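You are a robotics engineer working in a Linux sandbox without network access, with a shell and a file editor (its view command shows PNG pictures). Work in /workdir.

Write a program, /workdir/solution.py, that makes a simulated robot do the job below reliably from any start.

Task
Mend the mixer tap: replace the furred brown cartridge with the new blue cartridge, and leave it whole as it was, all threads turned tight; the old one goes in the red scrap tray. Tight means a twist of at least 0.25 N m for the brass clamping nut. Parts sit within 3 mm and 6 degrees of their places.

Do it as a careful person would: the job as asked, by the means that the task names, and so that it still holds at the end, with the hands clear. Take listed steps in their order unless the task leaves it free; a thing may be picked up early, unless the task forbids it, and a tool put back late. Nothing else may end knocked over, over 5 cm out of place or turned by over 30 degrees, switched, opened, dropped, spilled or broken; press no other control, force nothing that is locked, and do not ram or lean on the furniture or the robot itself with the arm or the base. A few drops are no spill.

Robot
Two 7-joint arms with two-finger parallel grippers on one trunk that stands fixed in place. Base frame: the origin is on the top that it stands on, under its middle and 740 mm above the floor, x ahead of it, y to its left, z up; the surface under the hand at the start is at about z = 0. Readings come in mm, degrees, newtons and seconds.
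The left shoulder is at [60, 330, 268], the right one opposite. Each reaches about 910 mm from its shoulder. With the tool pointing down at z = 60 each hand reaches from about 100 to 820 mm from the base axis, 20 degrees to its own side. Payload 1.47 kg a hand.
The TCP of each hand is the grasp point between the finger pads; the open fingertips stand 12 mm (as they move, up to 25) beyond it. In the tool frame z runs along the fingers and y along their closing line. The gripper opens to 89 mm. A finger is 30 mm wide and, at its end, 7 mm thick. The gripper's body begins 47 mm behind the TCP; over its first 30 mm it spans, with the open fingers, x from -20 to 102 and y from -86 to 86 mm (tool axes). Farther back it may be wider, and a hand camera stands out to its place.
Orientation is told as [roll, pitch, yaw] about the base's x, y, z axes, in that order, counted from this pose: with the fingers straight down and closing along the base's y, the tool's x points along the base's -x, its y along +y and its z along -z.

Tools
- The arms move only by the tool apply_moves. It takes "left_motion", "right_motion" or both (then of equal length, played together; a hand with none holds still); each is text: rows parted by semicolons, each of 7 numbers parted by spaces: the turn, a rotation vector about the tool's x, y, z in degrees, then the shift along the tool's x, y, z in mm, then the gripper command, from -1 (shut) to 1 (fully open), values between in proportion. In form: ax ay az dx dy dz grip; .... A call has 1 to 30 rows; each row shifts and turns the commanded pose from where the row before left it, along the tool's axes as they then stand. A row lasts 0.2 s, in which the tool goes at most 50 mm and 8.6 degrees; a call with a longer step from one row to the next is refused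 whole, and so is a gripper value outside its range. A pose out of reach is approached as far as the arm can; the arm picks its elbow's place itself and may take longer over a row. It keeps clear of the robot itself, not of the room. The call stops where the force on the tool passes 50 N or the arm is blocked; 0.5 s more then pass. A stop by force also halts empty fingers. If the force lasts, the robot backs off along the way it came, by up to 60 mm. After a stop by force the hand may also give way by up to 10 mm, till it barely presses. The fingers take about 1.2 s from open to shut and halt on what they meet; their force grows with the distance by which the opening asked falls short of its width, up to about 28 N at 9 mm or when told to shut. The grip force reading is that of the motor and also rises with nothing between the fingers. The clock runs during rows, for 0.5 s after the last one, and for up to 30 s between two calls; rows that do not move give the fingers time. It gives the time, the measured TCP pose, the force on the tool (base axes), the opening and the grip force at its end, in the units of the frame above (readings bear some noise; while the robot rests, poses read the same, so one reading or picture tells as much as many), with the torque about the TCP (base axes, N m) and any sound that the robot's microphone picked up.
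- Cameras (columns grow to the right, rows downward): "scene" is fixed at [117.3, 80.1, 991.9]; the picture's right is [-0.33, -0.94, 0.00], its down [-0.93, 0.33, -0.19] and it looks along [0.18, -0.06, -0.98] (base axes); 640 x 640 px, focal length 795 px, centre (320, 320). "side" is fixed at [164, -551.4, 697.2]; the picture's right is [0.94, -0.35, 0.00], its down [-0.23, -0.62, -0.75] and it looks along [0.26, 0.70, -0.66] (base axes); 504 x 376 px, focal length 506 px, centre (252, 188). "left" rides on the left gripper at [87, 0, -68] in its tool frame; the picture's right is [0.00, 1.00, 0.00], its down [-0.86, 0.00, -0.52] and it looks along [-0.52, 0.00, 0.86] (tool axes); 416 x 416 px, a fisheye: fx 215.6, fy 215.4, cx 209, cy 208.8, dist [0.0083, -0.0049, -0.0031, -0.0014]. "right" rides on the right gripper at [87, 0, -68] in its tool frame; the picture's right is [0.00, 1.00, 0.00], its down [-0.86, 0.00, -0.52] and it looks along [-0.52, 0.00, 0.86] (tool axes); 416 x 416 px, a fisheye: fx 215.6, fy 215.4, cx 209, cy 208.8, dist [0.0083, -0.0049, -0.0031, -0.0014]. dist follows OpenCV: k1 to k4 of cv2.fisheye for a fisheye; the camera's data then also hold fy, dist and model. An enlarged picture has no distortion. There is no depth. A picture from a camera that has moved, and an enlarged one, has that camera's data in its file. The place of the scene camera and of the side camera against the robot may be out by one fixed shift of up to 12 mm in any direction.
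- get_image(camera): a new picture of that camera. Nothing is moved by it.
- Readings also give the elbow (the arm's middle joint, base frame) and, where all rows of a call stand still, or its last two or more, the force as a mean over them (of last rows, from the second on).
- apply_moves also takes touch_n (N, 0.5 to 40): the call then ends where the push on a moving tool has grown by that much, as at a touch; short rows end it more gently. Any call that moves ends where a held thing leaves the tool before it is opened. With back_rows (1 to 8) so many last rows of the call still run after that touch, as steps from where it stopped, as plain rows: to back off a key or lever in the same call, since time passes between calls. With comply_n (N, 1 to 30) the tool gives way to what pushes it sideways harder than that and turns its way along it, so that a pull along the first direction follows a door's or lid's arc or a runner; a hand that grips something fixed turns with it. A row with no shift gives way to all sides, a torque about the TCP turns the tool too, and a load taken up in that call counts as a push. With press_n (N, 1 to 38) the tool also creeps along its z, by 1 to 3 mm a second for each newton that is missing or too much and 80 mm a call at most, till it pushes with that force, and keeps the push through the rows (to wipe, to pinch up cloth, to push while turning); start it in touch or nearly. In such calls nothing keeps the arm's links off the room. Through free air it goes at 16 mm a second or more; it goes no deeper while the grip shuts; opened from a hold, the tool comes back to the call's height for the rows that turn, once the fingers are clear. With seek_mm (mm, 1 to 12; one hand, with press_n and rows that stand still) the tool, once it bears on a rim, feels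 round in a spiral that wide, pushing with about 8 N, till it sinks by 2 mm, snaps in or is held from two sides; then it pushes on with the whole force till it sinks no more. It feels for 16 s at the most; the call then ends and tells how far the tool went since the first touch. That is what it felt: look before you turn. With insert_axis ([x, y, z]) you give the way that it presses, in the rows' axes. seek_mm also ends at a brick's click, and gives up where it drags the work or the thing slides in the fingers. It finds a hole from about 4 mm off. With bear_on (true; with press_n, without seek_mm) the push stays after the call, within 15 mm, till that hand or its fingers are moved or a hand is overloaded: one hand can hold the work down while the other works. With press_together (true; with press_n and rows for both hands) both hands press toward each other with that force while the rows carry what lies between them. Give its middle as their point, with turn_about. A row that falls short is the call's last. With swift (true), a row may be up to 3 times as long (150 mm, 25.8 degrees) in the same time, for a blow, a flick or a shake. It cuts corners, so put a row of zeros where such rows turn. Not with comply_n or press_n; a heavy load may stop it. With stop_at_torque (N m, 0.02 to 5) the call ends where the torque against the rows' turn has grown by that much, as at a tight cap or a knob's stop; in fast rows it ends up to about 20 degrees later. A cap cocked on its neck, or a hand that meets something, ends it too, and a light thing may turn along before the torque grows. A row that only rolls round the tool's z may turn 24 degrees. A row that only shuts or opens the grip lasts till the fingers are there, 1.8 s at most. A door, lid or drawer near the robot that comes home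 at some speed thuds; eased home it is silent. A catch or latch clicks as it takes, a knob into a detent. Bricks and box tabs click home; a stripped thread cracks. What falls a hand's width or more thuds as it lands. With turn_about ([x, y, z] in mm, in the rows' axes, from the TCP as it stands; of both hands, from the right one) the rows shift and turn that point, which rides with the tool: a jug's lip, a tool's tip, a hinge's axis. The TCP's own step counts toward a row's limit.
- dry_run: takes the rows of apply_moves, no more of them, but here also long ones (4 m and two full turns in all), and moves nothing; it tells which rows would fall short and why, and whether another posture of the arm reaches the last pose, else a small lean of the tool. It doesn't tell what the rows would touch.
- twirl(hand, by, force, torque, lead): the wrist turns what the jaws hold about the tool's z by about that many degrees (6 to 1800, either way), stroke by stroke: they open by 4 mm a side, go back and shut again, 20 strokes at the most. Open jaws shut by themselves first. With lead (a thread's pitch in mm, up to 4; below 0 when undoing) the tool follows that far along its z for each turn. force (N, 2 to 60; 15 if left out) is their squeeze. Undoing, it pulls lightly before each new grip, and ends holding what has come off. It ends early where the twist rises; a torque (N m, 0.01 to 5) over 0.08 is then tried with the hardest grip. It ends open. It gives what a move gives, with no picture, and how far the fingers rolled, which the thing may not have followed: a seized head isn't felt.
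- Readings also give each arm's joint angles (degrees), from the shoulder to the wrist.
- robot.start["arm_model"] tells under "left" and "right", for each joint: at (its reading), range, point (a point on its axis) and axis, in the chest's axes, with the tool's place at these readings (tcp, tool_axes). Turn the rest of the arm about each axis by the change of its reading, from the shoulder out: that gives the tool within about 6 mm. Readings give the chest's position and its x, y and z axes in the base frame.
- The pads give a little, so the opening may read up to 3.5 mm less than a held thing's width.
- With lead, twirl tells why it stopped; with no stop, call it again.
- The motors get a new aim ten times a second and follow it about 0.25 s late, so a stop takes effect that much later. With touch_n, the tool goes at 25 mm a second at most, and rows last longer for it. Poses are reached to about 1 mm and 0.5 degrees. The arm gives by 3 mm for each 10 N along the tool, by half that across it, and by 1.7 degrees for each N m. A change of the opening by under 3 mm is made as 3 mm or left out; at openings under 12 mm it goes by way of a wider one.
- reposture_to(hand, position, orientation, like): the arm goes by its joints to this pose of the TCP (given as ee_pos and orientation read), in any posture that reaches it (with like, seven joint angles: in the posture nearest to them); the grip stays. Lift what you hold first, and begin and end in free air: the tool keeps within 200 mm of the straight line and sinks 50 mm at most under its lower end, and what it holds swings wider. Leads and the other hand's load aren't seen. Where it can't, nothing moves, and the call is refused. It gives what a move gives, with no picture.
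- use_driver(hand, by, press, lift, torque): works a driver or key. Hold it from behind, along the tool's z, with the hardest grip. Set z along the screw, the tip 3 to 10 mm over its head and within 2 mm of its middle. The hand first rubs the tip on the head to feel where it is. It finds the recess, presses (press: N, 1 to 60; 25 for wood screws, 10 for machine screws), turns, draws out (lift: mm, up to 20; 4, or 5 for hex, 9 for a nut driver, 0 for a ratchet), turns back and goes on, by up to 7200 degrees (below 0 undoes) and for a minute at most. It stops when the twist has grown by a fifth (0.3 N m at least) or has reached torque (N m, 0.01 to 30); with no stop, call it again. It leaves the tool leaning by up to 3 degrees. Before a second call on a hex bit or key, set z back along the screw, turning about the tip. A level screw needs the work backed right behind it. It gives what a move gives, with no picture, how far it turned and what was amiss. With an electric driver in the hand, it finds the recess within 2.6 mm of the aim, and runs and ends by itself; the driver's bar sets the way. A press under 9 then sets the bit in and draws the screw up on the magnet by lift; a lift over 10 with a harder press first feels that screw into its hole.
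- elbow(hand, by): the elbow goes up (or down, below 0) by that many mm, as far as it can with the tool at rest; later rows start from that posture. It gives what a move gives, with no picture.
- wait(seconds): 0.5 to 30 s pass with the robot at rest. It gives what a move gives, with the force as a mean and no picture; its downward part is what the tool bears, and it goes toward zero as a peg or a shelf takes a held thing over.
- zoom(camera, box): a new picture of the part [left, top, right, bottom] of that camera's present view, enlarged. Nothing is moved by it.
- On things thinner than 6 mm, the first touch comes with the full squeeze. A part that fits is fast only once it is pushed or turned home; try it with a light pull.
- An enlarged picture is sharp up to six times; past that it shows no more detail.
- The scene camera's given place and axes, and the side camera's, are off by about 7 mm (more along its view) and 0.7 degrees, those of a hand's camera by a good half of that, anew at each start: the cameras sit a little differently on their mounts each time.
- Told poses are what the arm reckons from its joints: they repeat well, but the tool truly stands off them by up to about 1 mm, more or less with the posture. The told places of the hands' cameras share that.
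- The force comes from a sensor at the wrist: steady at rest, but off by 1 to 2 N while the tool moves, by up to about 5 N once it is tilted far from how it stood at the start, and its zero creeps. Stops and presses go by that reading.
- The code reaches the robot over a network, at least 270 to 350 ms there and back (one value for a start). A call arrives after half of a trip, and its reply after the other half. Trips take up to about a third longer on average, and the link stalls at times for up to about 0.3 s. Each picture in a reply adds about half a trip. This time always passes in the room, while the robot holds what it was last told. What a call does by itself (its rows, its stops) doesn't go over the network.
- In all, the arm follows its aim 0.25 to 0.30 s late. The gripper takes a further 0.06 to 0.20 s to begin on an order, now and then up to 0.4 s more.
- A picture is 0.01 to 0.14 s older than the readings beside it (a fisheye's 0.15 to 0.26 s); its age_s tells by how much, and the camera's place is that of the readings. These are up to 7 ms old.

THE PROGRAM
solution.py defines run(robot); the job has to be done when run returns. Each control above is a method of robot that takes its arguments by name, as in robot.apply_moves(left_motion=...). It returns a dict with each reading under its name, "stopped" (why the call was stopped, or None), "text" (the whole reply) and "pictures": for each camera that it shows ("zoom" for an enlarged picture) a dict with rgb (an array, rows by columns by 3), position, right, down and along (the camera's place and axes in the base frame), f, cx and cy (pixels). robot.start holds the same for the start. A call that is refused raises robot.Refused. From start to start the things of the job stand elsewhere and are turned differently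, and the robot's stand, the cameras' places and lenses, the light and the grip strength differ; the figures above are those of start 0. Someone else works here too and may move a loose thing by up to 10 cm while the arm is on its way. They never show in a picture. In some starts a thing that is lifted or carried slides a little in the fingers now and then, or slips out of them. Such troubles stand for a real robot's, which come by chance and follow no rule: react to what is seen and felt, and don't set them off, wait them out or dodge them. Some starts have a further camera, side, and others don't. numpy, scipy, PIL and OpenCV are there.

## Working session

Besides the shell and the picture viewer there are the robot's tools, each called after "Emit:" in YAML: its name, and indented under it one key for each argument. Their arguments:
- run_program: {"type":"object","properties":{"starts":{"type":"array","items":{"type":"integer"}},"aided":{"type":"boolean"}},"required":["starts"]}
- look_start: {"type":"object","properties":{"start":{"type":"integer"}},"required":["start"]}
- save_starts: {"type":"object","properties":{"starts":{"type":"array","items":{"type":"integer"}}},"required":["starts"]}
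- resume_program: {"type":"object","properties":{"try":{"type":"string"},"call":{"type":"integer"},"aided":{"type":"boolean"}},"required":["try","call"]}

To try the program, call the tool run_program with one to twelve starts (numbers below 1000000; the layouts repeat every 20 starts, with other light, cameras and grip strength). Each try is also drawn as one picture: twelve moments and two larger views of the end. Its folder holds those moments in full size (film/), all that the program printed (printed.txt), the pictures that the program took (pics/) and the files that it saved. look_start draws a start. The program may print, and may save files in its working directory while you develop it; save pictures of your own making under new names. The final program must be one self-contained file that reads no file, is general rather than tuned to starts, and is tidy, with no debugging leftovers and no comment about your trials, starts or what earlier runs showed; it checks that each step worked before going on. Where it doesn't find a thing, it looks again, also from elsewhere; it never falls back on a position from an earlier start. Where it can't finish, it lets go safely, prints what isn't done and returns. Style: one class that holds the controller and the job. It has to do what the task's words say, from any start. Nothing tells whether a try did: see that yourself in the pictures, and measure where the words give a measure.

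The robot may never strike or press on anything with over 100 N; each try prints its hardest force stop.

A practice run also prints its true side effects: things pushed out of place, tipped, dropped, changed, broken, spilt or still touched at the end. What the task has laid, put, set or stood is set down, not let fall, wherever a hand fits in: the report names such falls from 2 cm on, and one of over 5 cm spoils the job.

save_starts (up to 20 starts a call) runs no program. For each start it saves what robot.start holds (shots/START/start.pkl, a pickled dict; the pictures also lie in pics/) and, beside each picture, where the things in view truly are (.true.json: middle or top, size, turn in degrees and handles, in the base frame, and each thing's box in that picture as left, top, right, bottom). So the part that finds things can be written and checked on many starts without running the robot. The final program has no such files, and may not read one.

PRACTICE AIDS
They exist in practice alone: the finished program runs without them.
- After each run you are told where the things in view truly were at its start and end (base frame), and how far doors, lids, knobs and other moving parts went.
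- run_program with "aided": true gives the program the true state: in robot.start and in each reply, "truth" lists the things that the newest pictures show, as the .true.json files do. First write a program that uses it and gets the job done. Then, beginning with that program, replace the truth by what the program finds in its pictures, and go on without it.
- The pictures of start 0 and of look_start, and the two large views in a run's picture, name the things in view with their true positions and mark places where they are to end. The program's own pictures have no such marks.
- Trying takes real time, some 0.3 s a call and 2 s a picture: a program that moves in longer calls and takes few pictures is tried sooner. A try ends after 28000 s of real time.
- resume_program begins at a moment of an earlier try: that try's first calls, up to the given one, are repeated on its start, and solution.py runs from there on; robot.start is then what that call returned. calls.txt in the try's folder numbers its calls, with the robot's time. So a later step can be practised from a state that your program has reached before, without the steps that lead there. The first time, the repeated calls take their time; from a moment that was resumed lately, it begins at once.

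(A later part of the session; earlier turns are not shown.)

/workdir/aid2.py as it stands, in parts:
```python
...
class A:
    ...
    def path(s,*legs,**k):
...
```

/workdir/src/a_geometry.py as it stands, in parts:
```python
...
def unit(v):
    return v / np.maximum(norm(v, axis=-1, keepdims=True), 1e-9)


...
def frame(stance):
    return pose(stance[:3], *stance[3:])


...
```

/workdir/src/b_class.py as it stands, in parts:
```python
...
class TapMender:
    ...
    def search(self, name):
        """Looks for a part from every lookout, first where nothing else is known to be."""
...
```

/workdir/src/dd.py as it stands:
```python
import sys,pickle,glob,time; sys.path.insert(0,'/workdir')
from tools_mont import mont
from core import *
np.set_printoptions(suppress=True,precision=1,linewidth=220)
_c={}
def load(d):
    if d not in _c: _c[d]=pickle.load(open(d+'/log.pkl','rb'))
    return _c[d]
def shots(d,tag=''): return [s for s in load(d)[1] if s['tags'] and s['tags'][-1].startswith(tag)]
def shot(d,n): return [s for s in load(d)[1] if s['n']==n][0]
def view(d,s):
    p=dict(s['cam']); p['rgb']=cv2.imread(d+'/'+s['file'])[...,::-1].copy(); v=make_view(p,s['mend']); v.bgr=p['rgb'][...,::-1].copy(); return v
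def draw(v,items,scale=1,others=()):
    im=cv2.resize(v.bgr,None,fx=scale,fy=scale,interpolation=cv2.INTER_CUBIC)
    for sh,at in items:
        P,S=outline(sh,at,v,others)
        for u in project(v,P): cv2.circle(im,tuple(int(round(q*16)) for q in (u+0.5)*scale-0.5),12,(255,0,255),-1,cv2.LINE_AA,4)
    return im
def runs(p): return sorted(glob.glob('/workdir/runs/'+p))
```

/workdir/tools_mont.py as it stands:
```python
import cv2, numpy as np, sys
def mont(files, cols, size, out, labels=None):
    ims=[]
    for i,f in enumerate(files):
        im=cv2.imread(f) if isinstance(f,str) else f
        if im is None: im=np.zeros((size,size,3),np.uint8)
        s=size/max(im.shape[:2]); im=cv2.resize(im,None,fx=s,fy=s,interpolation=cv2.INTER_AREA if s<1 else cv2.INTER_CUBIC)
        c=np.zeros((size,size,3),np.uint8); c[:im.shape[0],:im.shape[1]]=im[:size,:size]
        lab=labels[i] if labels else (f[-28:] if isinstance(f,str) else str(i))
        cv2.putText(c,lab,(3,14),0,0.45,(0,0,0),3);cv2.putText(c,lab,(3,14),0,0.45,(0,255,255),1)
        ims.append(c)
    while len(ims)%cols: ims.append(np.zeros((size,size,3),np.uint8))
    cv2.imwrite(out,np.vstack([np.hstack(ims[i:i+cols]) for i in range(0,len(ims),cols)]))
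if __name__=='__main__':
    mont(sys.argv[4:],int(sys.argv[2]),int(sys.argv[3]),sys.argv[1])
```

```bash
cd /workdir/runs; for s in 0 1 2; do grep "== OFFSET" 020_start$s/log.txt | cut -c1-260; done
```

```text
  44  == OFFSET S1 cap [1.6 0.5] (array([5.6, 5.4]), [-0.7, 0.6, 8.4], 'moved', array([ 0.6, -0.5]), 'ori', array([-0.2, -0.3,  0. ]), 'tilt', 0)
  52  == OFFSET S1 cap [-0.  -0.9] (array([6.1, 5.8]), [-0.5, 0.3, 7.8], 'moved', array([ 0.2, -0.5]), 'ori', array([-0. , -0.3,  0. ]), 'tilt', 0)
  60  == OFFSET S1 cap [-1.5 -0.5] (array([5.2, 0.9]), [0.2, 1.5, 8.3], 'moved', array([ 1.1, -0.1]), 'ori', array([ 0.1, -0. ,  0. ]), 'tilt', 1)
  67  == OFFSET S1 cap [-0.1  2. ] [np.float64(1.057765214354049)]
  75  == OFFSET S1 cap [-2.4  0. ] (array([6. , 1.4]), [2.8, 1.7, 1.0], 'moved', array([1.4, 0.4]), 'ori', array([0. , 0.1, 0. ]), 'tilt', 0)
 102  == OFFSET S1 lever [0.9 0.4] (array([14.2, 12.9]), [-5.6, -0.1, 5.6], 'moved', array([-0.6, -0.2]), 'ori', array([-0.3,  0.5, -0.1]), 'tilt', 0)
 110  == OFFSET S1 lever [-0.1 -1. ] (array([13.5, 13.3]), [-3.6, 3.2, 7.1], 'moved', array([0.6, 0.3]), 'ori', array([-0.1, -0. , -0. ]), 'tilt', 1)
 117  == OFFSET S1 lever [-1.2 -0. ] [np.float64(1.7850165036664691)]
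 125  == OFFSET S1 lever [0.1 2.4] (array([12.7, 12.4]), [-4.6, -1.4, 6.6], 'moved', array([ 0.1, -0.9]), 'ori', array([-0.4,  0.4,  0.3]), 'tilt', 0)
 133  == OFFSET S1 lever [-1.6 -0.2] (array([11.6,  1.4]), [-1.3, 3.1, 8.9], 'moved', array([1.3, 0.3]), 'ori', array([-0.1,  0. , -0.2]), 'tilt', 1)
 160  == OFFSET S1 ring [ 0.7 -0.1] (array([13.5, 13.7]), [-1.9, -0.3, 8.3], 'moved', array([ 0.6, -0.9]), 'ori', array([-0.1, -0.3,  0.4]), 'tilt', 1)
 168  == OFFSET S1 ring [-0.2 -1.4] (array([13.3, 13.2]), [-1.3, -0.4, 8.0], 'moved', array([ 1.1, -1.2]), 'ori', array([-0.3, -0.2, -0.1]), 'tilt', 0)
 176  == OFFSET S1 ring [-1.7 -0.3] (array([13.4, 13.2]), [-1.9, -0.7, 8.4], 'moved', array([ 1.3, -1.3]), 'ori', array([ 0.2, -0. , -0.1]), 'tilt', 1)
 184  == OFFSET S1 ring [-0.   2.4] (array([13. ,  1.1]), [-1.8, -3.1, 1.5], 'moved', array([ 1. , -0.4]), 'ori', array([-0.4,  0.1, -0.2]), 'tilt', 0)
 192  == OFFSET S1 ring [-2.5  0.5] (array([13.1, 13. ]), [-1.4, -1.0, 6.0], 'moved', array([ 1.1, -0.1]), 'ori', array([-0.4, -0.1,  0.1]), 'tilt', 1)
 218  == OFFSET S1 dome [ 1.5 -0.3] [np.float64(0.9981328059878649)]
 226  == OFFSET S1 dome [ 0.5 -0.8] (array([28. , 27.8]), [-2.7, 2.3, 8.1], 'moved', array([-0.3,  0.2]), 'ori', array([ 0.2, -0.1, -0.1]), 'tilt', 1)
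 234  == OFFSET S1 dome [-1.3 -0. ] (array([27.6, 27.2]), [-1.0, 1.4, 6.9], 'moved', array([-0.1, -0.7]), 'ori', array([ 0.1, -0.2, -0. ]), 'tilt', 1)
 242  == OFFSET S1 dome [-0.1  2.6] (array([27.9, 27.4]), [-0.4, 1.9, 6.8], 'moved', array([ 1. , -0.3]), 'ori', array([-0.5, -0.1, -0. ]), 'tilt', 1)
 250  == OFFSET S1 dome [-1.8  0.1] (array([28. , 27.3]), [-3.2, 1.1, 8.4], 'moved', array([ 0.3, -0.3]), 'ori', array([ 0.2, -0. ,  0.1]), 'tilt', 1)
 295  == OFFSET S1 nut [1.7 0.3] (array([26.9, 26.8]), [-1.8, 0.3, 6.3], 'moved', array([ 1. , -0.5]), 'ori', array([ 0.3, -0.6,  0.1]), 'tilt', 1)
 302  == OFFSET S1 nut [ 0.4 -1.1] [np.float64(7.824055509325746)]
 310  == OFFSET S1 nut [-1.4 -0. ] (array([26.5, 26.4]), [-0.5, 0.5, 7.3], 'moved', array([ 1.9, -0.8]), 'ori', array([ 0.6, -0.1, -0.2]), 'tilt', 1)
 318  == OFFSET S1 nut [0.4 2.4] (array([26.5, 26.3]), [-1.5, 0.8, 6.2], 'moved', array([ 1.2, -0.2]), 'ori', array([-0. , -0.3,  0.1]), 'tilt', 0)
 326  == OFFSET S1 nut [-2.4 -0.5] (array([27.1, 26.9]), [-2.1, 1.1, 7.9], 'moved', array([ 1.3, -1. ]), 'ori', array([0.1, 0.3, 0.2]), 'tilt', 0)
 353  == OFFSET S1 old [ 1.5 -0.2] [np.float64(-0.03338932615068302)]
 361  == OFFSET S1 old [-0.4 -1.6] (array([19.5, 19.4]), [-1.0, 1.3, 6.5], 'moved', array([ 0.9, -1.1]), 'ori', array([-0.1,  0.2,  0.1]), 'tilt', 0)
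 368  == OFFSET S1 old [-0.9  0. ] [np.float64(-0.08130326439783175)]
 376  == OFFSET S1 old [-0.6  2.3] (array([19.3, 16.6]), [1.7, -1.9, 0.5], 'moved', array([ 0.8, -1. ]), 'ori', array([-0.2, -0.2, -0.1]), 'tilt', 0)
 384  == OFFSET S1 old [-2.9  0.3] (array([20.1, 19.9]), [-0.6, 1.5, 6.0], 'moved', array([1. , 0.1]), 'ori', array([-0.1, -0.1, -0.1]), 'tilt', 1)
  43  == OFFSET S2 cap [ 1.2 -0.1] [np.float64(1.1072698724759107)]
  51  == OFFSET S2 cap [-0.2 -1.6] (array([5.7, 5.5]), [0.2, -0.1, 6.2], 'moved', array([ 0.2, -0.8]), 'ori', array([ 0.1, -0.3,  0. ]), 'tilt', 0)
  58  == OFFSET S2 cap [-1.1  0.4] [np.float64(1.0366623939926)]
  66  == OFFSET S2 cap [0.1 2.1] (array([5.1, 0.7]), [0.0, -1.8, 3.9], 'moved', array([ 0.5, -1.1]), 'ori', array([-0.1, -0.4,  0. ]), 'tilt', 1)
  74  == OFFSET S2 cap [-2.4  0.2] (array([5.6, 5.4]), [-0.1, 0.6, 5.8], 'moved', array([ 0.8, -0.6]), 'ori', array([-0.2,  0.1,  0.1]), 'tilt', 0)
 102  == OFFSET S2 lever [0.8 0.4] (array([12.8,  9.3,  1.3]), [0.4, 0.1, -1.0], 'moved', array([-0.9,  0.3]), 'ori', array([ 0. , -0. ,  0.1]), 'tilt', 1)
 111  == OFFSET S2 lever [-0.5 -1.3] (array([12.8,  9.6,  1.1]), [1.6, 0.9, -0.4], 'moved', array([-0.3,  1.4]), 'ori', array([ 0.1,  0.1, -0.1]), 'tilt', 1)
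 120  == OFFSET S2 lever [-1.8 -0.1] (array([12.4,  7.9,  1.2]), [2.9, 0.1, 0.0], 'moved', array([ 1.6, -0.2]), 'ori', array([ 0.1, -0.1, -0.1]), 'tilt', 1)
 128  == OFFSET S2 lever [-0.5  1.8] (array([11.1,  2.4]), [0.4, -0.5, -0.8], 'moved', array([ 0.1, -1.8]), 'ori', array([ 0. ,  0. , -0.1]), 'tilt', 1)
 137  == OFFSET S2 lever [-2.2  0.1] (array([12. ,  7.7,  1.2]), [3.2, 0.7, 0.7], 'moved', array([1.5, 0.1]), 'ori', array([-0.1, -0.1, -0.2]), 'tilt', 1)
 163  == OFFSET S2 ring [1.3 0.5] [np.float64(-1.1376427493229357)]
 171  == OFFSET S2 ring [-0.2 -0.7] (array([13.1, 13.1]), [0.0, 0.4, 4.3], 'moved', array([0.3, 0.5]), 'ori', array([-0.1, -0.2,  0. ]), 'tilt', 0)
 179  == OFFSET S2 ring [-1.3  0.4] (array([13.2, 13.2]), [-0.8, 1.1, 5.1], 'moved', array([ 0.1, -0.3]), 'ori', array([-0.2,  0.1,  0. ]), 'tilt', 0)
 187  == OFFSET S2 ring [-0.3  2.2] (array([12.8, 12.4]), [0.3, -0.6, 4.0], 'moved', array([ 0.4, -1. ]), 'ori', array([-0. , -0.3, -0.1]), 'tilt', 1)
 195  == OFFSET S2 ring [-2.5  0.4] (array([12.7, 12.8]), [0.4, -0.2, 4.5], 'moved', array([ 0.1, -0.5]), 'ori', array([-0.3, -0.2,  0.3]), 'tilt', 1)
 222  == OFFSET S2 dome [0.8 0.3] (array([27.3, 27.3]), [0.3, 0.0, 4.7], 'moved', array([-0.2, -0.7]), 'ori', array([ 0.1, -0.2,  0.3]), 'tilt', 0)
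 231  == OFFSET S2 dome [-0.6 -0.9] (array([27.1, 16.1,  1.1]), [0.6, 0.3, 0.0], 'moved', array([0.2, 0.7]), 'ori', array([-0.,  0., -0.]), 'tilt', 0)
 240  == OFFSET S2 dome [-1.6 -0.1] (array([27.7, 20.7, 19.6]), [2.7, -0.9, 0.8], 'moved', array([0.2, 0. ]), 'ori', array([-0., -0., -0.]), 'tilt', 1)
 248  == OFFSET S2 dome [-0.5  2. ] (array([28.1, 28. ]), [0.2, 0.2, 4.3], 'moved', array([ 0.4, -0.1]), 'ori', array([-0. ,  0.1, -0.2]), 'tilt', 0)
 256  == OFFSET S2 dome [-2.1  0.3] (array([27.2, 27.2]), [-0.7, 0.7, 6.4], 'moved', array([ 0.1, -0.2]), 'ori', array([-0.2,  0. , -0.1]), 'tilt', 1)
 307  == OFFSET S2 nut [1.4 0.3] [np.float64(8.021292532392351)]
 314  == OFFSET S2 nut [ 0.4 -1.2] [np.float64(8.28346373532932)]
 322  == OFFSET S2 nut [-1.3  0. ] (array([26.6, 26.4]), [0.7, 1.2, 4.0], 'moved', array([ 0.6, -0.5]), 'ori', array([ 0.3, -0.1,  0.1]), 'tilt', 0)
 330  == OFFSET S2 nut [-0.2  2.2] (array([26.3, 26.4]), [-0.4, 1.5, 4.4], 'moved', array([ 0.9, -1. ]), 'ori', array([ 0.2, -0. ,  0. ]), 'tilt', 0)
 338  == OFFSET S2 nut [-1.8  0.1] (array([26.4, 26.3]), [-0.1, 0.9, 6.2], 'moved', array([ 1.5, -0.8]), 'ori', array([ 0.4, -0.1,  0. ]), 'tilt', 1)
 367  == OFFSET S2 old [ 1.9 -0.1] (array([17.6, 11.7, -0.4]), [0.2, 1.0, -0.3], 'moved', array([-0.1,  0.3]), 'ori', array([-0.2,  0.1, -0.1]), 'tilt', 2)
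 375  == OFFSET S2 old [-0.1 -1.2] (array([18.6, 18.1]), [-0.4, 1.9, 5.9], 'moved', array([0.6, 0.3]), 'ori', array([-0.1,  0.1, -0.1]), 'tilt', 1)
 383  == OFFSET S2 old [-1.9  0.3] (array([18.1, 18. ]), [0.1, 0.8, 3.9], 'moved', array([ 0.3, -0. ]), 'ori', array([ 0. ,  0.2, -0.1]), 'tilt', 2)
 391  == OFFSET S2 old [-0.   2.5] (array([18.8, 18.7]), [0.2, 1.1, 4.3], 'moved', array([ 0.6, -0.2]), 'ori', array([-0. ,  0.3,  0.1]), 'tilt', 1)
 399  == OFFSET S2 old [-2.5  0.1] (array([18.2, 18.3]), [-0.6, 2.3, 4.7], 'moved', array([ 0. , -0.2]), 'ori', array([0.2, 0.2, 0. ]), 'tilt', 2)
  45  == OFFSET S3 cap [1.6 0.1] (array([6.2, 3.7]), [0.0, -0.2, 0.8], 'moved', array([ 1.5, -0.1]), 'ori', array([-0.3, -0. ,  0. ]), 'tilt', 17)
  53  == OFFSET S3 cap [-0.2 -1.5] (array([4.9, 1.6]), [0.1, 1.1, 1.3], 'moved', array([-0.1,  0.7]), 'ori', array([ 0.4, -0. ,  0.1]), 'tilt', 1)
  60  == OFFSET S3 cap [-1.1  0.3] [np.float64(1.7444057672282725)]
  68  == OFFSET S3 cap [-0.8  2.6] (array([ 6., -4.]), [-3.3, -2.0, 11.0], 'moved', array([-0.2, -1.8]), 'ori', array([-0.2, -0.2, -0. ]), 'tilt', 0)
  76  == OFFSET S3 cap [-2.8  0.2] (array([ 5.2, -4. ]), [2.3, 1.6, 9.9], 'moved', array([ 1.3, -0.3]), 'ori', array([ 0.1, -0.3,  0.1]), 'tilt', 0)
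 103  == OFFSET S3 lever [1.1 0.6] (array([14.9,  3.3]), [-1.0, -0.1, 0.0], 'moved', array([-0.9, -0.2]), 'ori', array([ 0. , -0.4, -0.1]), 'tilt', 4)
 111  == OFFSET S3 lever [ 0.5 -1.2] (array([13.5, 12.9]), [-0.2, 0.7, -0.6], 'moved', array([-0.1,  0.2]), 'ori', array([-0.1,  0.1,  0. ]), 'tilt', 1)
 118  == OFFSET S3 lever [-1.1  0.9] [np.float64(1.831234696730661)]
 126  == OFFSET S3 lever [-0.7  2.3] (array([14. , 13.9]), [-0.5, -1.1, 0.1], 'moved', array([ 0.4, -0.8]), 'ori', array([-0.5, -0. ,  0.1]), 'tilt', 1)
 133  == OFFSET S3 lever [-2.2  0. ] [np.float64(2.7687315977771334)]
 159  == OFFSET S3 ring [ 1.1 -0.7] [np.float64(-0.14152616000365015)]
 167  == OFFSET S3 ring [ 0.5 -1.3] (array([13.6, 13.3]), [-0.1, -0.1, 0.0], 'moved', array([ 0.5, -0.2]), 'ori', array([ 0. ,  0.1, -0. ]), 'tilt', 1)
 175  == OFFSET S3 ring [-1.4  0.9] (array([13.5, -4. ]), [0.4, 2.8, 10.2], 'moved', array([0.6, 0.2]), 'ori', array([-0. , -0.1, -0. ]), 'tilt', 0)
 183  == OFFSET S3 ring [-0.8  2.2] (array([13.4, 13.1]), [-0.1, -0.9, 0.8], 'moved', array([ 1. , -0.4]), 'ori', array([-0.1, -0. , -0.1]), 'tilt', 2)
 191  == OFFSET S3 ring [-2.4  0.6] (array([13.6, 12.7]), [-0.2, -0.4, 0.2], 'moved', array([0.5, 0.1]), 'ori', array([0.1, 0.1, 0. ]), 'tilt', 8)
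 217  == OFFSET S3 dome [1.2 0.2] [np.float64(1.3676356974388284)]
 225  == OFFSET S3 dome [-0.3 -1.3] (array([27.9, 27.4]), [0.2, -0.6, -0.2], 'moved', array([-0. , -0.5]), 'ori', array([0.3, 0. , 0.2]), 'tilt', 1)
 232  == OFFSET S3 dome [-1.7 -0.4] [np.float64(1.8096577116825898)]
 241  == OFFSET S3 dome [0.1 1.3] (array([28.1, 18.7, 18.8]), [1.1, -2.0, 0.4], 'moved', array([ 0.4, -2. ]), 'ori', array([-0.4, -0.6, -0.4]), 'tilt', 5)
 249  == OFFSET S3 dome [-2.3 -0.1] (array([28. , 27.3]), [0.1, -1.3, 0.3], 'moved', array([-0.9, -0.6]), 'ori', array([ 0.2,  0. , -0. ]), 'tilt', 2)
 294  == OFFSET S3 nut [ 1.3 -0.1] (array([27.1, 27.2]), [0.3, -0.3, 0.1], 'moved', array([ 0.9, -0.8]), 'ori', array([ 0. , -0.2,  0.2]), 'tilt', 0)
 302  == OFFSET S3 nut [-0.5 -1.7] (array([27.7, 27.5]), [0.5, -0.5, 0.7], 'moved', array([ 0.6, -0.5]), 'ori', array([ 0.1,  0. , -0. ]), 'tilt', 0)
 310  == OFFSET S3 nut [-1.4  0.1] (array([26.7, 26.9]), [-0.1, -0.6, 0.9], 'moved', array([ 1.1, -0.3]), 'ori', array([ 0.5,  0.1, -0. ]), 'tilt', 1)
 318  == OFFSET S3 nut [-0.3  2.1] (array([26.7, 26.9]), [0.2, -0.3, 0.6], 'moved', array([ 0.8, -0.9]), 'ori', array([ 0.2, -0.4, -0.4]), 'tilt', 0)
 326  == OFFSET S3 nut [-1.7  0.4] (array([27.2, 27.3]), [0.4, -0.3, 0.5], 'moved', array([ 0.8, -0.3]), 'ori', array([0.2, 0. , 0.3]), 'tilt', 0)
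 353  == OFFSET S3 old [ 1.1 -0.4] [np.float64(-1.3292363237943903)]
 361  == OFFSET S3 old [ 0.1 -1.3] (array([18.8, 18. ]), [0.3, 0.0, 0.7], 'moved', array([ 0.9, -0. ]), 'ori', array([0.1, 0. , 0.1]), 'tilt', 1)
 369  == OFFSET S3 old [-1.5  0.4] (array([19.1, 18.6]), [0.7, 0.0, 0.5], 'moved', array([ 1.2, -0.2]), 'ori', array([-0.2, -0.2, -0.1]), 'tilt', 1)
 377  == OFFSET S3 old [-0.3  2.1] (array([19.7, 19.4]), [0.3, -0.1, 0.7], 'moved', array([ 0.2, -0.4]), 'ori', array([0.2, 0.1, 0.1]), 'tilt', 1)
 385  == OFFSET S3 old [-2.2 -0.1] (array([20.2, 19.6]), [0.2, -0.7, 0.4], 'moved', array([ 1.5, -0.4]), 'ori', array([-0. , -0.2,  0. ]), 'tilt', 0)
```

```bash
cd /workdir/runs; cat 019_start5/log.txt | cut -c1-220 | sed -n 1,260p
```

```text
   5    spot_tap  w 0.64 [303.6 181.4   0. ] yaw -180.0 | true [281.0, 185.0, 52.0] -90.0 (3.2s)
  15    calibrate  [ 3.6 -0.7 -0.3] [304.1 184.8   0.2] yaw -180.0 | true [281.0, 185.0, 52.0] -90.0 (0.8s)
  21    survey  ('tray', array([191.1, -10.3,  10. ]), [190.0, -11.0, 24.0]) (0.4s)
  21    search new t 45.0
  30      examine new spot [318.  82.] w 0.68 at [327.3  78.3  49. ] tilt 0 | ERR [-0.7  0.3  0. ] yaw 0 truetilt 0 age 0 (2.8s)
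  30    take_off cap t 58.8
  33        measure_tap  w 0.61 [303.4 184.7   0.2] yaw -179.9 | true [281.0, 185.0, 52.0] -90.0 (0.2s)
  33      find_on_tap cap w 0.74 rel [ -0.9  -0.3 161.7] at [304.3 185.  168.9] tilt 0 | ERR [-0.7  0.  -0.1] yaw 0 truetilt 0 age 0 (0.3s)
  34      choose_grip cap plain True width 19 stance [304.4 185.1 190.1  -0.2   0.3   0.1] (0.0s)
  36    . {'touch_n': 6} [303.6, 185.3, 190.5] [0.1, 0.2, 0.2] F [0.3, 0.2, -0.1] Tz -0.01 gap 35.3  
  38    . {} [304.2, 186.0, 200.9] [-0.3, 0.4, 0.1] F [0.1, 0.1, 0.0] Tz 0.0 gap 18.7  ['heard: pop']
  38      set_down cap t 73.8
  39        landing cap [380.  316.   38.2   0.   -0.    0.1] (0.0s)
  43        measure_grasp cap True w 0.77 rel [  0.1   0.4 -28.4] tilt 0.6 yaw -180 at [380.  316.1 112.3] tilt 1 | ERR [-1.   0.1  0.3] yaw 0 truetilt 1 age 0 (0.2s)
  44        landing cap [379.9 315.3  38.4   0.6   0.1   0.1] (0.0s)
  47      . {'touch_n': 3} [380.6, 315.4, 38.8] [0.7, 0.1, 0.1] F [0.6, 0.4, 0.4] Tz 0.0 gap 18.7 the force on the tool changed by as much 
  49    take_off lever t 88.7
  52        measure_tap  w 0.68 [303.4 184.8   0.2] yaw -179.9 | true [281.0, 185.0, 52.0] -90.0 (0.1s)
  52      find_on_tap lever w 0.54 rel [ -0.8  -0.6 136.6] at [276.4 185.4 152.7] tilt 1 | ERR [0.4 0.4 0.7] yaw 0 truetilt 0 age 0 (0.6s)
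  53      choose_grip lever plain True width 41.5 stance [304.5 185.5 165.2  -0.3   0.7   0.2] (0.0s)
  55    . {'touch_n': 6} [304.6, 186.7, 165.1] [-0.5, 0.6, 0.3] F [0.0, 0.0, 0.0] Tz 0.0 gap 58.1  
  57    . {} [304.7, 185.5, 174.1] [-0.6, 0.7, 0.2] F [0.7, -3.9, -3.0] Tz 0.0 gap 41.5  ['heard: pop']
  57      set_down lever t 102.0
  58        landing lever [441.9  74.1  38.4   0.   -0.    0.2] (0.0s)
  62        measure_grasp lever True w 0.57 rel [ -1.6   0.4 -27.6] tilt 0.2 yaw -179 at [412.5  74.9 120.4] tilt 1 | ERR [-0.5 -0.1  1.4] yaw 2 truetilt 1 age 0 (0.6s)
  63        landing lever [443.5  74.5  37.6  -0.2  -0.1   0.3] (0.0s)
  66      . {'touch_n': 3} [443.2, 74.9, 38.8] [-0.4, 0.1, 0.2] F [-0.2, 0.2, -0.1] Tz 0.0 gap 41.5 the force on the tool changed by as much 
  68    take_off ring t 117.2
  71        measure_tap  w 0.63 [303.4 184.8   0.2] yaw -179.9 | true [281.0, 185.0, 52.0] -90.0 (0.1s)
  71      find_on_tap ring w 0.66 rel [ -0.3  -0.3 122.8] at [303.8 185.  129. ] tilt 0 | ERR [-1.2  0.  -0. ] yaw 0 truetilt 0 age 0 (0.3s)
  72      choose_grip ring plain True width 36 stance [303.9 185.  149.9   0.    0.4   0.1] (0.0s)
  74    . {'touch_n': 6} [304.3, 184.7, 150.2] [0.3, 0.3, 0.2] F [-0.1, 0.1, 0.0] Tz 0.0 gap 51.6  
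  76      set_down ring t 129.3
  77        landing ring [322.   -4.   36.9   0.   -0.   30. ] (0.0s)
  81        measure_grasp ring True w 0.69 rel [  0.9   0.8 -27.3] tilt 0.4 yaw -180 at [322.3  -2.5 110. ] tilt 0 | ERR [-0.7  0.5 -0. ] yaw 0 truetilt 0 age 0 (0.4s)
  82        landing ring [321.8  -5.2  37.3   0.4   0.2  30. ] (0.0s)
  85      . {'touch_n': 3} [321.1, -4.9, 37.5] [0.3, 0.0, 29.8] F [-0.4, 0.7, 0.9] Tz -0.01 gap 36.0 the force on the tool changed by as much 
  87    take_off dome t 144.8
  90        measure_tap  w 0.70 [304.1 184.8   0.2] yaw -179.9 | true [281.0, 185.0, 52.0] -90.0 (0.1s)
  90      find_on_tap dome w 0.58 rel [ 0.3 -0.2 81.3] at [304.3 185.  102.1] tilt 1 | ERR [-0.7  0.   0.1] yaw 0 truetilt 0 age 0 (0.2s)
  91      choose_grip dome plain True width 55 stance [304.6 185.  119.9  -0.1   1.2   0.1] (0.0s)
  93    . {'touch_n': 6} [304.3, 185.0, 119.4] [0.0, 1.3, 0.1] F [-0.2, 0.1, 0.1] Tz 0.01 gap 70.8  
  95    . {} [304.7, 184.8, 129.9] [0.0, 1.3, 0.0] F [0.0, 0.5, -0.3] Tz 0.0 gap 54.7  ['heard: pop']
  95      set_down dome t 157.4
  96        landing dome [408.   -8.   48.4   0.   -0.    0.1] (0.0s)
 100        measure_grasp dome True w 0.56 rel [  0.3   0.5 -37.5] tilt 1.2 yaw -180 at [408.6  -6.5 126.5] tilt 1 | ERR [-0.4  0.5  0.5] yaw 0 truetilt 1 age 0 (0.4s)
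 101        landing dome [407.   -8.4  47.4  -0.1  -1.2   0.2] (0.0s)
 104      . {'touch_n': 3} [406.8, -8.3, 48.3] [0.0, -1.2, 0.0] F [-0.1, 0.5, 0.1] Tz 0.0 gap 54.0 the force on the tool changed by as much 
 106    take_off nut t 173.4
 109        measure_tap  w 0.67 [303.  184.8   0.2] yaw -179.8 | true [281.0, 185.0, 52.0] -90.0 (0.1s)
 109      find_on_tap nut w 0.65 rel [-0.4 -0.2 86.6] at [303.5 185.  101.4] tilt 0 | ERR [-1.5 -0.   1.4] yaw 1 truetilt 0 age 0 (0.4s)
 111        measure_tap  w 0.67 [303.6 184.8   0.2] yaw -179.8 | true [281.0, 185.0, 52.0] -90.0 (0.1s)
 111      find_on_tap nut w 0.64 rel [-0.3 -0.1 86.5] at [303.9 185.  101.3] tilt 0 | ERR [-1.1 -0.   1.3] yaw 1 truetilt 0 age 0 (0.4s)
 112      choose_grip nut plain True width 42.5 stance [304.  185.  117.   -0.2   0.2   0.6] (0.0s)
 114    . {'touch_n': 6} [303.7, 185.0, 116.9] [-0.2, 0.2, 0.8] F [0.0, 0.4, 0.0] Tz 0.0 gap 58.1  
 115      unscrew nut t 186.4
 120        twist  0.00 yaw 5.1 (0.0s)
 125        twist  0.01 yaw 4.9 (0.0s)
 130        twist  0.01 yaw 5.3 (0.0s)
 133      . {'touch_n': 7} [303.6, 184.5, 127.7] [-0.1, 0.3, -172.2] F [0.0, 0.5, -0.9] Tz 0.0 gap 42.5  
 133      set_down nut t 234.9
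 134        landing nut [374.  394.   40.3   0.   -0.  187.9] (0.0s)
 138        measure_grasp nut True w 0.73 rel [  1.   -0.1 -31.5] tilt 0.3 yaw -180 at [372.6 393.  118.2] tilt 0 | ERR [-0.4  0.   1.2] yaw 0 truetilt 1 age 0 (0.4s)
 139        landing nut [374.8 394.2  41.5   0.2   0.3 188. ] (0.0s)
 142      . {'touch_n': 3} [375.0, 394.2, 42.3] [0.1, 0.3, -172.2] F [-0.3, 0.6, 0.9] Tz 0.0 gap 42.5 the force on the tool changed by as much 
 144    scrap old t 250.9
 147        measure_tap  w 0.72 [303.  184.8   0.2] yaw -179.8 | true [281.0, 185.0, 52.0] -90.0 (0.1s)
 147      find_on_tap old w 0.68 rel [-0.3  0.  74.6] at [301.6 185.  113.9] tilt 0 | ERR [-1.4  0.   0.9] yaw 0 truetilt 0 age 0 (0.4s)
 148      choose_grip old plain True width 21 stance [303.3 185.2 142.5  -0.4   0.    0.1] (0.0s)
 150    . {'touch_n': 6} [304.0, 185.4, 142.5] [-0.6, 0.2, 0.2] F [0.1, 0.4, 0.0] Tz 0.01 gap 37.2  
 157      find_tray old (array([190.2, -10.1,  10. ]), 166, [190.0, -11.0, 24.0], 166.0) (0.1s)
 157      set_down old t 272.2
 158        landing old [191.9  -9.6  81.7   0.   -0.   15. ] (0.0s)
 160        measure_grasp old True w 0.64 rel [  0.4   1.3 -68.3] tilt 0.7 yaw 180 at [189.5  -9.  147.1] tilt 1 | ERR [-1.5  1.   0.1] yaw 0 truetilt 1 age 0 (0.5s)
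 161        landing old [192.5 -10.5  82.3  -0.2   0.7  15.1] (0.0s)
 164      . {'touch_n': 3} [192.3, -11.2, 82.7] [-0.1, 0.5, 15.1] F [0.3, 0.3, 0.8] Tz 0.01 gap 20.9 the force on the tool changed by as much 
 171      find_tray  (array([192.2,  -8.3,  10. ]), 166, [190.0, -11.0, 24.0], 166.0) (0.1s)
 177      examine old spot [190.1 -10.6] w 0.66 at [184.5  -9.8  54.5] tilt 8 | ERR [-1.5  0.2  2.5] yaw 2 truetilt 8 age 0 (2.6s)
 177    put_on new t 296.7
 184      examine new spot [327.3  78.3] w 0.74 at [327.2  78.3  49. ] tilt 0 | ERR [-0.8  0.3  0. ] yaw 0 truetilt 0 age 0 (2.9s)
 185      choose_grip new plain True width 21 stance [325.8  79.2  77.7   0.    0.  148. ] (0.0s)
 187    . {'touch_n': 6} [326.3, 78.6, 77.7] [0.0, -0.1, 147.7] F [-0.1, 0.0, 0.2] Tz 0.0 gap 37.2  
 189      enter new t 318.1
 192        measure_grasp new True w 0.66 rel [ -0.3  -0.2 -67.4] tilt 0.8 yaw -176 at [300.6 185.  173.6] tilt 1 | ERR [-0.4 -0.   0.6] yaw -1 truetilt 0 age 0 (0.5s)
 193        measure_tap new w 0.71 [303.  184.8   0.2] yaw -179.8 | true [281.0, 185.0, 52.0] -90.0 (0.1s)
 196      . {'touch_n': 4} [304.4, 184.3, 143.4] [0.6, 0.2, -4.2] F [1.0, 0.1, -0.5] Tz 0.0 gap 20.9 the force on the tool changed by as much 
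 197    . {'press_n': 5} [304.6, 184.3, 141.8] [0.4, 0.3, -4.7] F [1.8, 0.8, 4.4] Tz -0.01 gap 20.9  
 202          measure_tap  w 0.64 [302.8 184.6   0.2] yaw -179.6 | true [281.0, 185.0, 52.0] -90.0 (0.1s)
 202        find_on_tap new w 0.75 rel [-0.1  0.  73.6] at [301.2 184.8 112.9] tilt 0 | ERR [-0.8 -0.2 -0.1] yaw -1 truetilt 0 age 0 (0.3s)
 202      misfit new -0.4 true [74.0, 153.0] (0.3s)
 202    put_on nut t 340.9
 209      examine nut spot [374.2 394.1] w 0.71 at [373.2 394.   24.6] tilt 0 | ERR [-0.8 -0.  -0.4] yaw 0 truetilt 0 age 0 (2.4s)
 210      choose_grip nut plain True width 42.5 stance [373.2 394.   40.3   0.    0.  188.1] (0.0s)
 213    . {'touch_n': 6} [372.3, 394.0, 40.5] [-0.2, 0.0, -172.1] F [0.0, 0.3, 0.2] Tz 0.0 gap 57.6  
 215      enter nut t 366.4
 218        measure_grasp nut True w 0.74 rel [ -1.6  -0.1 -29.6] tilt 0.2 yaw -180 at [302.9 185.9 207. ] tilt 0 | ERR [-0.1 -0.1  1. ] yaw 0 truetilt 0 age 0 (0.4s)
 219        measure_tap nut w 0.44 [302.8 184.7   0.2] yaw 179.6 | true [281.0, 185.0, 52.0] -90.0 (0.1s)
 222      . {'touch_n': 4} [304.2, 183.4, 121.0] [0.2, -0.2, -102.7] F [2.6, 1.5, -1.3] Tz -0.03 gap 42.5 the force on the tool changed by as much 
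 222      screw_tight nut t 382.2
 223      . {'press_n': 4, 'stop_at_torque': 0.35} [306.0, 185.0, 120.0] [0.0, -0.5, 10.1] F [4.1, 7.0, 2.2] Tz 0.03 gap 42.5  
 226        twist  -0.01 yaw 249.8 (0.0s)
 228      . {'press_n': 4, 'stop_at_torque': 0.35} [305.5, 185.0, 120.3] [-0.1, -0.2, 10.1] F [6.0, 0.1, 1.6] Tz 0.01 gap 42.5  
 231        twist  0.00 yaw 249.9 (0.0s)
 233      . {'press_n': 4, 'stop_at_torque': 0.35} [305.3, 184.9, 119.6] [-0.1, -0.5, 9.7] F [7.5, 1.2, 0.2] Tz 0.04 gap 42.5  
 236        twist  0.00 yaw 309.5 (0.0s)
 238      . {'press_n': 4, 'stop_at_torque': 0.35} [303.8, 184.6, 118.9] [-0.1, 0.0, 9.8] F [0.9, -1.6, 2.8] Tz 0.01 gap 42.5  
 241        twist  0.00 yaw 309.9 (0.0s)
 243      . {'press_n': 4, 'stop_at_torque': 0.35} [304.6, 185.2, 118.7] [0.2, 0.5, -118.0] F [0.8, -0.9, -0.2] Tz -0.49 gap 42.5 the torque grew by the amount asked; the 
 247        twist nut -0.23 yaw 242.0 (0.0s)
 252        twist nut 0.31 yaw 242.5 (0.0s)
 257        twist nut 0.28 yaw 241.1 (0.0s)
 262        twist nut 0.33 yaw 239.5 (0.0s)
 267        twist nut 0.19 yaw 238.4 (0.0s)
 272        twist nut 0.51 yaw 237.0 (0.0s)
 278          measure_tap  w 0.69 [302.9 184.3   0.2] yaw -180.0 | true [281.0, 185.0, 52.0] -90.0 (0.1s)
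 278        find_on_tap nut w 0.61 rel [-0.3 -0.2 86.5] at [303.3 184.6 101.2] tilt 0 | ERR [-0.7 -0.4  1.2] yaw 0 truetilt 0 age 0 (0.4s)
 278      misfit nut 0.5 true [86.0, 115.0] (0.4s)
 278    put_on dome t 491.3
 285      examine dome spot [407.9  -7.9] w 0.45 at [407.3  -8.8  30.6] tilt 0 | ERR [-0.7 -0.8  0.6] yaw 0 truetilt 0 age 0 (1.5s)
 286      choose_grip dome plain True width 55 stance [407.3  -8.8  48.4   0.    0.  180.2] (0.0s)
 289    . {'touch_n': 6} [407.2, -8.8, 48.2] [0.0, 0.2, -180.0] F [-0.2, -0.5, -0.4] Tz 0.01 gap 70.8  
 291      enter dome t 512.7
 294        measure_grasp dome True w 0.51 rel [ -1.8   0.6 -38.2] tilt 0.5 yaw 180 at [301.9 184.7 213.9] tilt 0 | ERR [-1.1  0.7  0.9] yaw 0 truetilt 0 age 0 (0.4s)
 295        measure_tap dome w 0.63 [303.4 184.6   0.2] yaw 179.9 | true [281.0, 185.0, 52.0] -90.0 (0.1s)
 298      . {'touch_n': 4} [305.4, 183.6, 148.0] [0.2, -0.5, -0.3] F [-0.2, 0.1, -0.5] Tz -0.01 gap 54.0 the force on the tool changed by as much 
 302        measure_grasp dome True w 0.50 rel [ -1.5   0.5 -38.1] tilt 0.5 yaw 180 at [304.1 184.4 213.4] tilt 0 | ERR [-0.9  0.4  0.4] yaw 0 truetilt 1 age 0 (0.4s)
 303        measure_tap dome w 0.63 [303.5 184.3   0.2] yaw -179.9 | true [281.0, 185.0, 52.0] -90.0 (0.1s)
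 306      . {'touch_n': 4} [305.2, 184.2, 121.6] [0.4, -0.3, 0.2] F [-0.1, 0.3, 0.6] Tz 0.0 gap 54.0 the force on the tool changed by as much 
 307    . {'press_n': 24} [305.4, 184.5, 119.3] [0.6, -0.3, 0.3] F [-6.2, 4.8, 22.2] Tz 0.07 gap 54.0  ['heard: snap']
 312          measure_tap  w 0.70 [302.9 184.6   0.2] yaw 180.0 | true [281.0, 185.0, 52.0] -90.0 (0.1s)
 312        find_on_tap dome w 0.49 rel [-0.1 -0.  82.1] at [303.6 184.7 102.8] tilt 2 | ERR [-0.4 -0.3  0.8] yaw 0 truetilt 0 age 0 (0.3s)
 312      misfit dome 0.1 true [82.0, 123.0] (0.3s)
 312    put_on ring t 553.3
 319      examine ring spot [321.3  -3.6] w 0.51 at [321.4  -3.5  16. ] tilt 0 | ERR [-0.6  1.5  0. ] yaw 0 truetilt 0 age 0 (1.2s)
 320      choose_grip ring plain True width 36 stance [321.4  -3.5  36.9   0.    0.  179.3] (0.0s)
 323    . {'touch_n': 6} [321.6, -3.8, 36.9] [-0.1, -0.1, 179.1] F [0.1, -0.4, -0.3] Tz 0.0 gap 52.1  
 325      enter ring t 573.4
 328        measure_grasp ring True w 0.75 rel [ -0.4   0.3 -26.8] tilt 0.1 yaw -180 at [302.4 185.  197.4] tilt 0 | ERR [-0.6 -0.   0.4] yaw 0 truetilt 0 age 0 (0.4s)
 329        measure_tap ring w 0.66 [302.9 184.6   0.2] yaw 180.0 | true [281.0, 185.0, 52.0] -90.0 (0.1s)
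 332      . {'touch_n': 4} [303.4, 184.4, 148.6] [-0.2, -0.3, 0.1] F [0.0, -0.6, 0.1] Tz -0.01 gap 35.5 the force on the tool changed by as much 
 333    . {'press_n': 3} [303.4, 184.3, 148.5] [-0.2, -0.2, 0.1] F [-1.0, 0.2, 4.8] Tz -0.01 gap 35.5  
 338          measure_tap  w 0.67 [302.6 184.4   0.2] yaw -179.8 | true [281.0, 185.0, 52.0] -90.0 (0.1s)
 338        find_on_tap ring w 0.62 rel [ -0.1   0.2 122.4] at [302.7 184.2 128.6] tilt 0 | ERR [-0.3  0.2 -0.4] yaw 0 truetilt 0 age 0 (0.3s)
 338      misfit ring -0.6 true [123.0, 135.0] (0.3s)
 338    put_on lever t 598.5
 345      examine lever spot [413.7  74.4] w 0.49 at [415.   76.4  25.5] tilt 0 | ERR [ 1.   1.4 -0.5] yaw -1 truetilt 0 age 0 (3.0s)
 346      choose_grip lever plain True width 41.5 stance [442.9  76.   38.4   0.    0.   -0.8] (0.0s)
 349    . {'touch_n': 6} [442.9, 75.8, 38.8] [0.0, -0.3, -0.8] F [0.3, -0.4, -0.2] Tz 0.0 gap 57.6  
 351      enter lever t 621.1
 354        measure_grasp lever True w 0.52 rel [ -1.4   0.2 -28. ] tilt 1.6 yaw 180 at [273.  185.5 208.9] tilt 2 | ERR [-1.   1.5  0.9] yaw -1 truetilt 0 age 0 (0.6s)
 355        measure_tap lever w 0.78 [302.6 184.5   0.2] yaw -179.8 | true [281.0, 185.0, 52.0] -90.0 (0.1s)
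 358      . {'touch_n': 4} [303.8, 184.4, 166.7] [0.2, -1.3, 0.7] F [-0.1, -0.1, -0.1] Tz 0.0 gap 41.5 the force on the tool changed by as much 
 359    . {'press_n': 28} [305.0, 184.6, 160.4] [0.0, -1.6, 0.9] F [-1.9, 4.2, 22.6] Tz -0.02 gap 41.5  ['heard: snap']
 364          measure_tap  w 0.72 [303.1 184.5   0.2] yaw -179.8 | true [281.0, 185.0, 52.0] -90.0 (0.1s)
 364        find_on_tap lever w 0.55 rel [ -0.3  -0.4 137.1] at [275.6 184.  153. ] tilt 1 | ERR [-0.4  0.   0. ] yaw -0 truetilt 0 age 0 (0.5s)
 364      misfit lever 0.1 true [137.0, 168.0] (0.5s)
 364    put_on cap t 642.5
 371      examine cap spot [380.7 316.2] w 0.75 at [380.4 315.6  17. ] tilt 0 | ERR [-0.6 -0.4  0. ] yaw 0 truetilt 0 age 0 (1.0s)
 372      choose_grip cap plain True width 19 stance [380.4 315.6  38.2   0.    0.  182.3] (0.0s)
 375    . {'touch_n': 6} [380.7, 315.3, 38.1] [0.0, 0.1, -177.9] F [0.3, -0.1, -0.6] Tz 0.0 gap 34.8  
 377      enter cap t 663.0
 380        measure_grasp cap True w 0.75 rel [ -0.5   0.2 -26.2] tilt 0.4 yaw -180 at [303.2 184.8 216.5] tilt 0 | ERR [-0.8  0.8  0.5] yaw 0 truetilt 0 age 0 (0.2s)
 381        measure_tap cap w 0.58 [303.1 184.5   0.2] yaw -179.8 | true [281.0, 185.0, 52.0] -90.0 (0.2s)
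 384      . {'touch_n': 4} [304.2, 183.9, 190.0] [0.3, -0.2, 0.4] F [0.3, 0.0, 0.5] Tz -0.01 gap 18.7 the force on the tool changed by as much 
 385    . {'press_n': 18} [304.5, 184.5, 188.6] [0.2, -0.3, 0.6] F [-1.9, 4.0, 17.0] Tz 0.01 gap 18.7  ['heard: snap']
 390          measure_tap  w 0.60 [302.3 184.3   0.2] yaw -179.7 | true [281.0, 185.0, 52.0] -90.0 (0.1s)
 390        find_on_tap cap w 0.69 rel [ -1.   -0.4 162.2] at [303.3 184.8 169.4] tilt 1 | ERR [-0.7 -0.2  0.4] yaw 0 truetilt 0 age 0 (0.3s)
 390      misfit cap 0.2 true [162.0, 176.0] (0.3s)
 390    scrap old t 686.3
 394      find_tray  (array([189.4, -10.4,  10. ]), 166, [188.0, -11.0, 24.0], 166.0) (0.1s)
 400      examine old spot [184.5  -9.8] w 0.64 at [182.5  -9.7  54.5] tilt 8 | ERR [-1.5  0.3  3.5] yaw 1 truetilt 8 age 0 (2.6s)
 401  END t 701.4 cpu 38
```

```bash
cd /workdir/src; cat > /tmp/c1.py <<'E'
import sys; sys.path.insert(0,'/workdir/src')
from dd import *
import re
for d in ('020_start0','020_start1'):
    d='/workdir/runs/'+d
    calls,sh=load(d)
    offs=[(int(l.split()[0]),l.split()[4],re.search(r'\[([^\]]*)\]',l).group(1)) for l in open(d+'/log.txt') if '== OFFSET' in l]
    for i,(n,name,k,r,tags) in enumerate(calls):
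        if name=='apply_moves' and 'press_n' in k:
            o=[x for x in offs if x[0]>=n][0]; part=o[1]; e=np.array([float(x) for x in o[2].split()])
            r0=calls[i-2][3]; r1=calls[i-1][3]
            s=[s for s in sh if s['n']<n][-1]
            F=np.array(r['left_force'])-r0['left_force']; T=1000*(np.array(r['left_ft_torque'])-r0['left_ft_torque'])
            if r1['left_ee_pos'][2]-r['left_ee_pos'][2]>2 : continue
            hand=frame([*r['left_ee_pos'],*r['left_orientation']]); foot=(hand@s['grasp'])[:3,3]-hand[:3,3]
            Tf=T-np.cross(foot,F); p=np.array([-Tf[1],Tf[0]])/F[2]
            print(part,'e',e,'F',F,'T',T,'p',p,'cos %.2f'%(unit(p)@unit(-e)*(-1 if part=='old' else 1)))
E
python /tmp/c1.py
```

```text
cap e [1.6 0.5] F [-0.4  0.7  8.1] T [60. 60.  0.] p [-5.7  5. ] cos 0.52
cap e [-0.  -0.9] F [-0.3  0.4  7.6] T [ 70. -10.  10.] p [3.  7.6] cos 0.93
lever e [0.9 0.4] F [-5.2  0.3  6.7] T [-10. 170.  40.] p [-2.6 -3. ] cos 0.90
lever e [-0.1 -1. ] F [-3.   3.5  8.6] T [ 80. 130.  30.] p [-4.5 -1.8] cos -0.46
lever e [0.1 2.4] F [-3.9 -1.1  7.5] T [-10. 180.  30.] p [-8.5  3.1] cos -0.31
ring e [ 0.7 -0.1] F [-1.5 -0.1  8.2] T [100.  90.  40.] p [-6.3 12.4] cos 0.57
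ring e [-0.2 -1.4] F [-1.1 -0.1  7.8] T [10. 90. 10.] p [-8.   2.1] cos 0.12
ring e [-1.7 -0.3] F [-1.5 -0.6  8.3] T [70. 60. 20.] p [-3.  10.7] cos -0.10
ring e [-2.5  0.5] F [-1.2 -0.8  5.8] T [30. 20.  0.] p [1.6 8.9] cos -0.01
dome e [ 0.5 -0.8] F [-2.5  2.3  8.1] T [280.  20.  20.] p [ 9.1 23.8] cos 0.60
dome e [-1.3 -0. ] F [-0.8  1.4  7. ] T [210. -50.  40.] p [11.8 22.4] cos 0.47
dome e [-0.1  2.6] F [-0.1  1.9  6.8] T [-120.  100.  -20.] p [-13.4 -27.9] cos 0.88
dome e [-1.8  0.1] F [-2.9  1.   8.4] T [230. -60.  50.] p [20.2 22.7] cos 0.62
nut e [1.7 0.3] F [-1.1  0.3  6.3] T [-10. 100.   0.] p [-11.6  -2.2] cos 1.00
nut e [-1.4 -0. ] F [0.3 0.6 7.9] T [  0. -50. -10.] p [ 3.9 -1.7] cos 0.92
nut e [0.4 2.4] F [-1.1  0.7  6.7] T [-40.  30. -20.] p [ 0.1 -8.3] cos 0.98
nut e [-2.4 -0.5] F [-1.6  1.   8.5] T [100. -70.  10.] p [12.5  8.6] cos 0.92
old e [-0.4 -1.6] F [-0.7  1.6  6.8] T [ 10.  30. -10.] p [  0.6 -14.4] cos 0.96
old e [-2.9  0.3] F [0.2 1.8 6.8] T [ 20.  60. -20.] p [-11.9 -14.8] cos 0.54
cap e [-0.2 -1.6] F [-0.2 -0.3  6.1] T [ 60. -10.   0.] p [ 2.7 10.8] cos 0.99
cap e [-2.4  0.2] F [-0.4  0.6  5.8] T [ 10. -20.  10.] p [ 5.9 -1.3] cos 0.99
ring e [-0.2 -0.7] F [-0.4  0.2  4.5] T [ 30. -50.   0.] p [12.4  5.1] cos 0.62
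ring e [-1.3  0.4] F [-1.1  0.6  4.9] T [130. -30.  20.] p [10.8 23.4] cos 0.13
ring e [-0.3  2.2] F [-0.2 -0.8  3.8] T [-50. -20. -20.] p [ 5.2 -7.9] cos 0.90
ring e [-2.5  0.4] F [-0.1 -0.6  4.2] T [ 50.   0. -20.] p [-0.6 15.7] cos -0.20
dome e [0.8 0.3] F [-0.2 -0.3  4.5] T [80. 70.  0.] p [-13.3  19.7] cos 0.23
dome e [-0.5  2. ] F [-0.1 -0.1  4.3] T [-110.  -20.  -10.] p [  6. -25.] cos 1.00
dome e [-2.1  0.3] F [-1.1  0.4  6.5] T [-10. -80.  10.] p [19.  -4.3] cos 1.00
nut e [-1.3  0. ] F [0.2 0.3 4.9] T [ 30. -20.  10.] p [2.8 4.4] cos 0.53
nut e [-0.2  2.2] F [-1.   0.7  4.9] T [-30.  50. -20.] p [ -2.9 -10.2] cos 0.93
nut e [-1.8  0.1] F [-0.9  0.1  6.6] T [ 10. -50.   0.] p [12.4  1.5] cos 0.98
old e [-0.1 -1.2] F [-0.9  0.9  6.1] T [-10.  80. -20.] p [ -5.6 -12.2] cos 0.94
old e [-1.9  0.3] F [-0.4 -0.2  4.2] T [30. 30.  0.] p [-4.8 10.3] cos 0.56
old e [-0.   2.5] F [-0.2  0.   4.5] T [ 30.  80. -10.] p [-18.6   6.3] cos 0.32
old e [-2.5  0.1] F [-1.   1.2  5.2] T [ 40. 170. -10.] p [-24.2  -9.2] cos 0.92
```

```bash
cd /workdir/src; cat > /tmp/c2.py <<'E'
import sys; sys.path.insert(0,'/workdir/src')
from dd import *
calls,sh=load('/workdir/runs/020_start11')
seen=set()
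for n,name,k,r,tags in calls:
    if name=='dry_run':
        t=r['text'][:60]
        if ('fall short' in r['text']) not in seen or n%97==0: print(n,r); seen.add('fall short' in r['text'])
E
python /tmp/c2.py | cut -c1-900
```

```text
23 {'stopped': None, 'text': 'every row is in reach', 'every row is in reach': ''}
104 {'stopped': None, 'text': "left hand would fall short: row 13 (row 13: the arm would meet the robot's body; short by 11.0 mm and 0.0 degrees; another posture of the arm reaches the last pose)", 'left hand would fall short': "row 13 (row 13: the arm would meet the robot's body; short by 11.0 mm and 0.0 degrees; another posture of the arm reaches the last pose)"}
```

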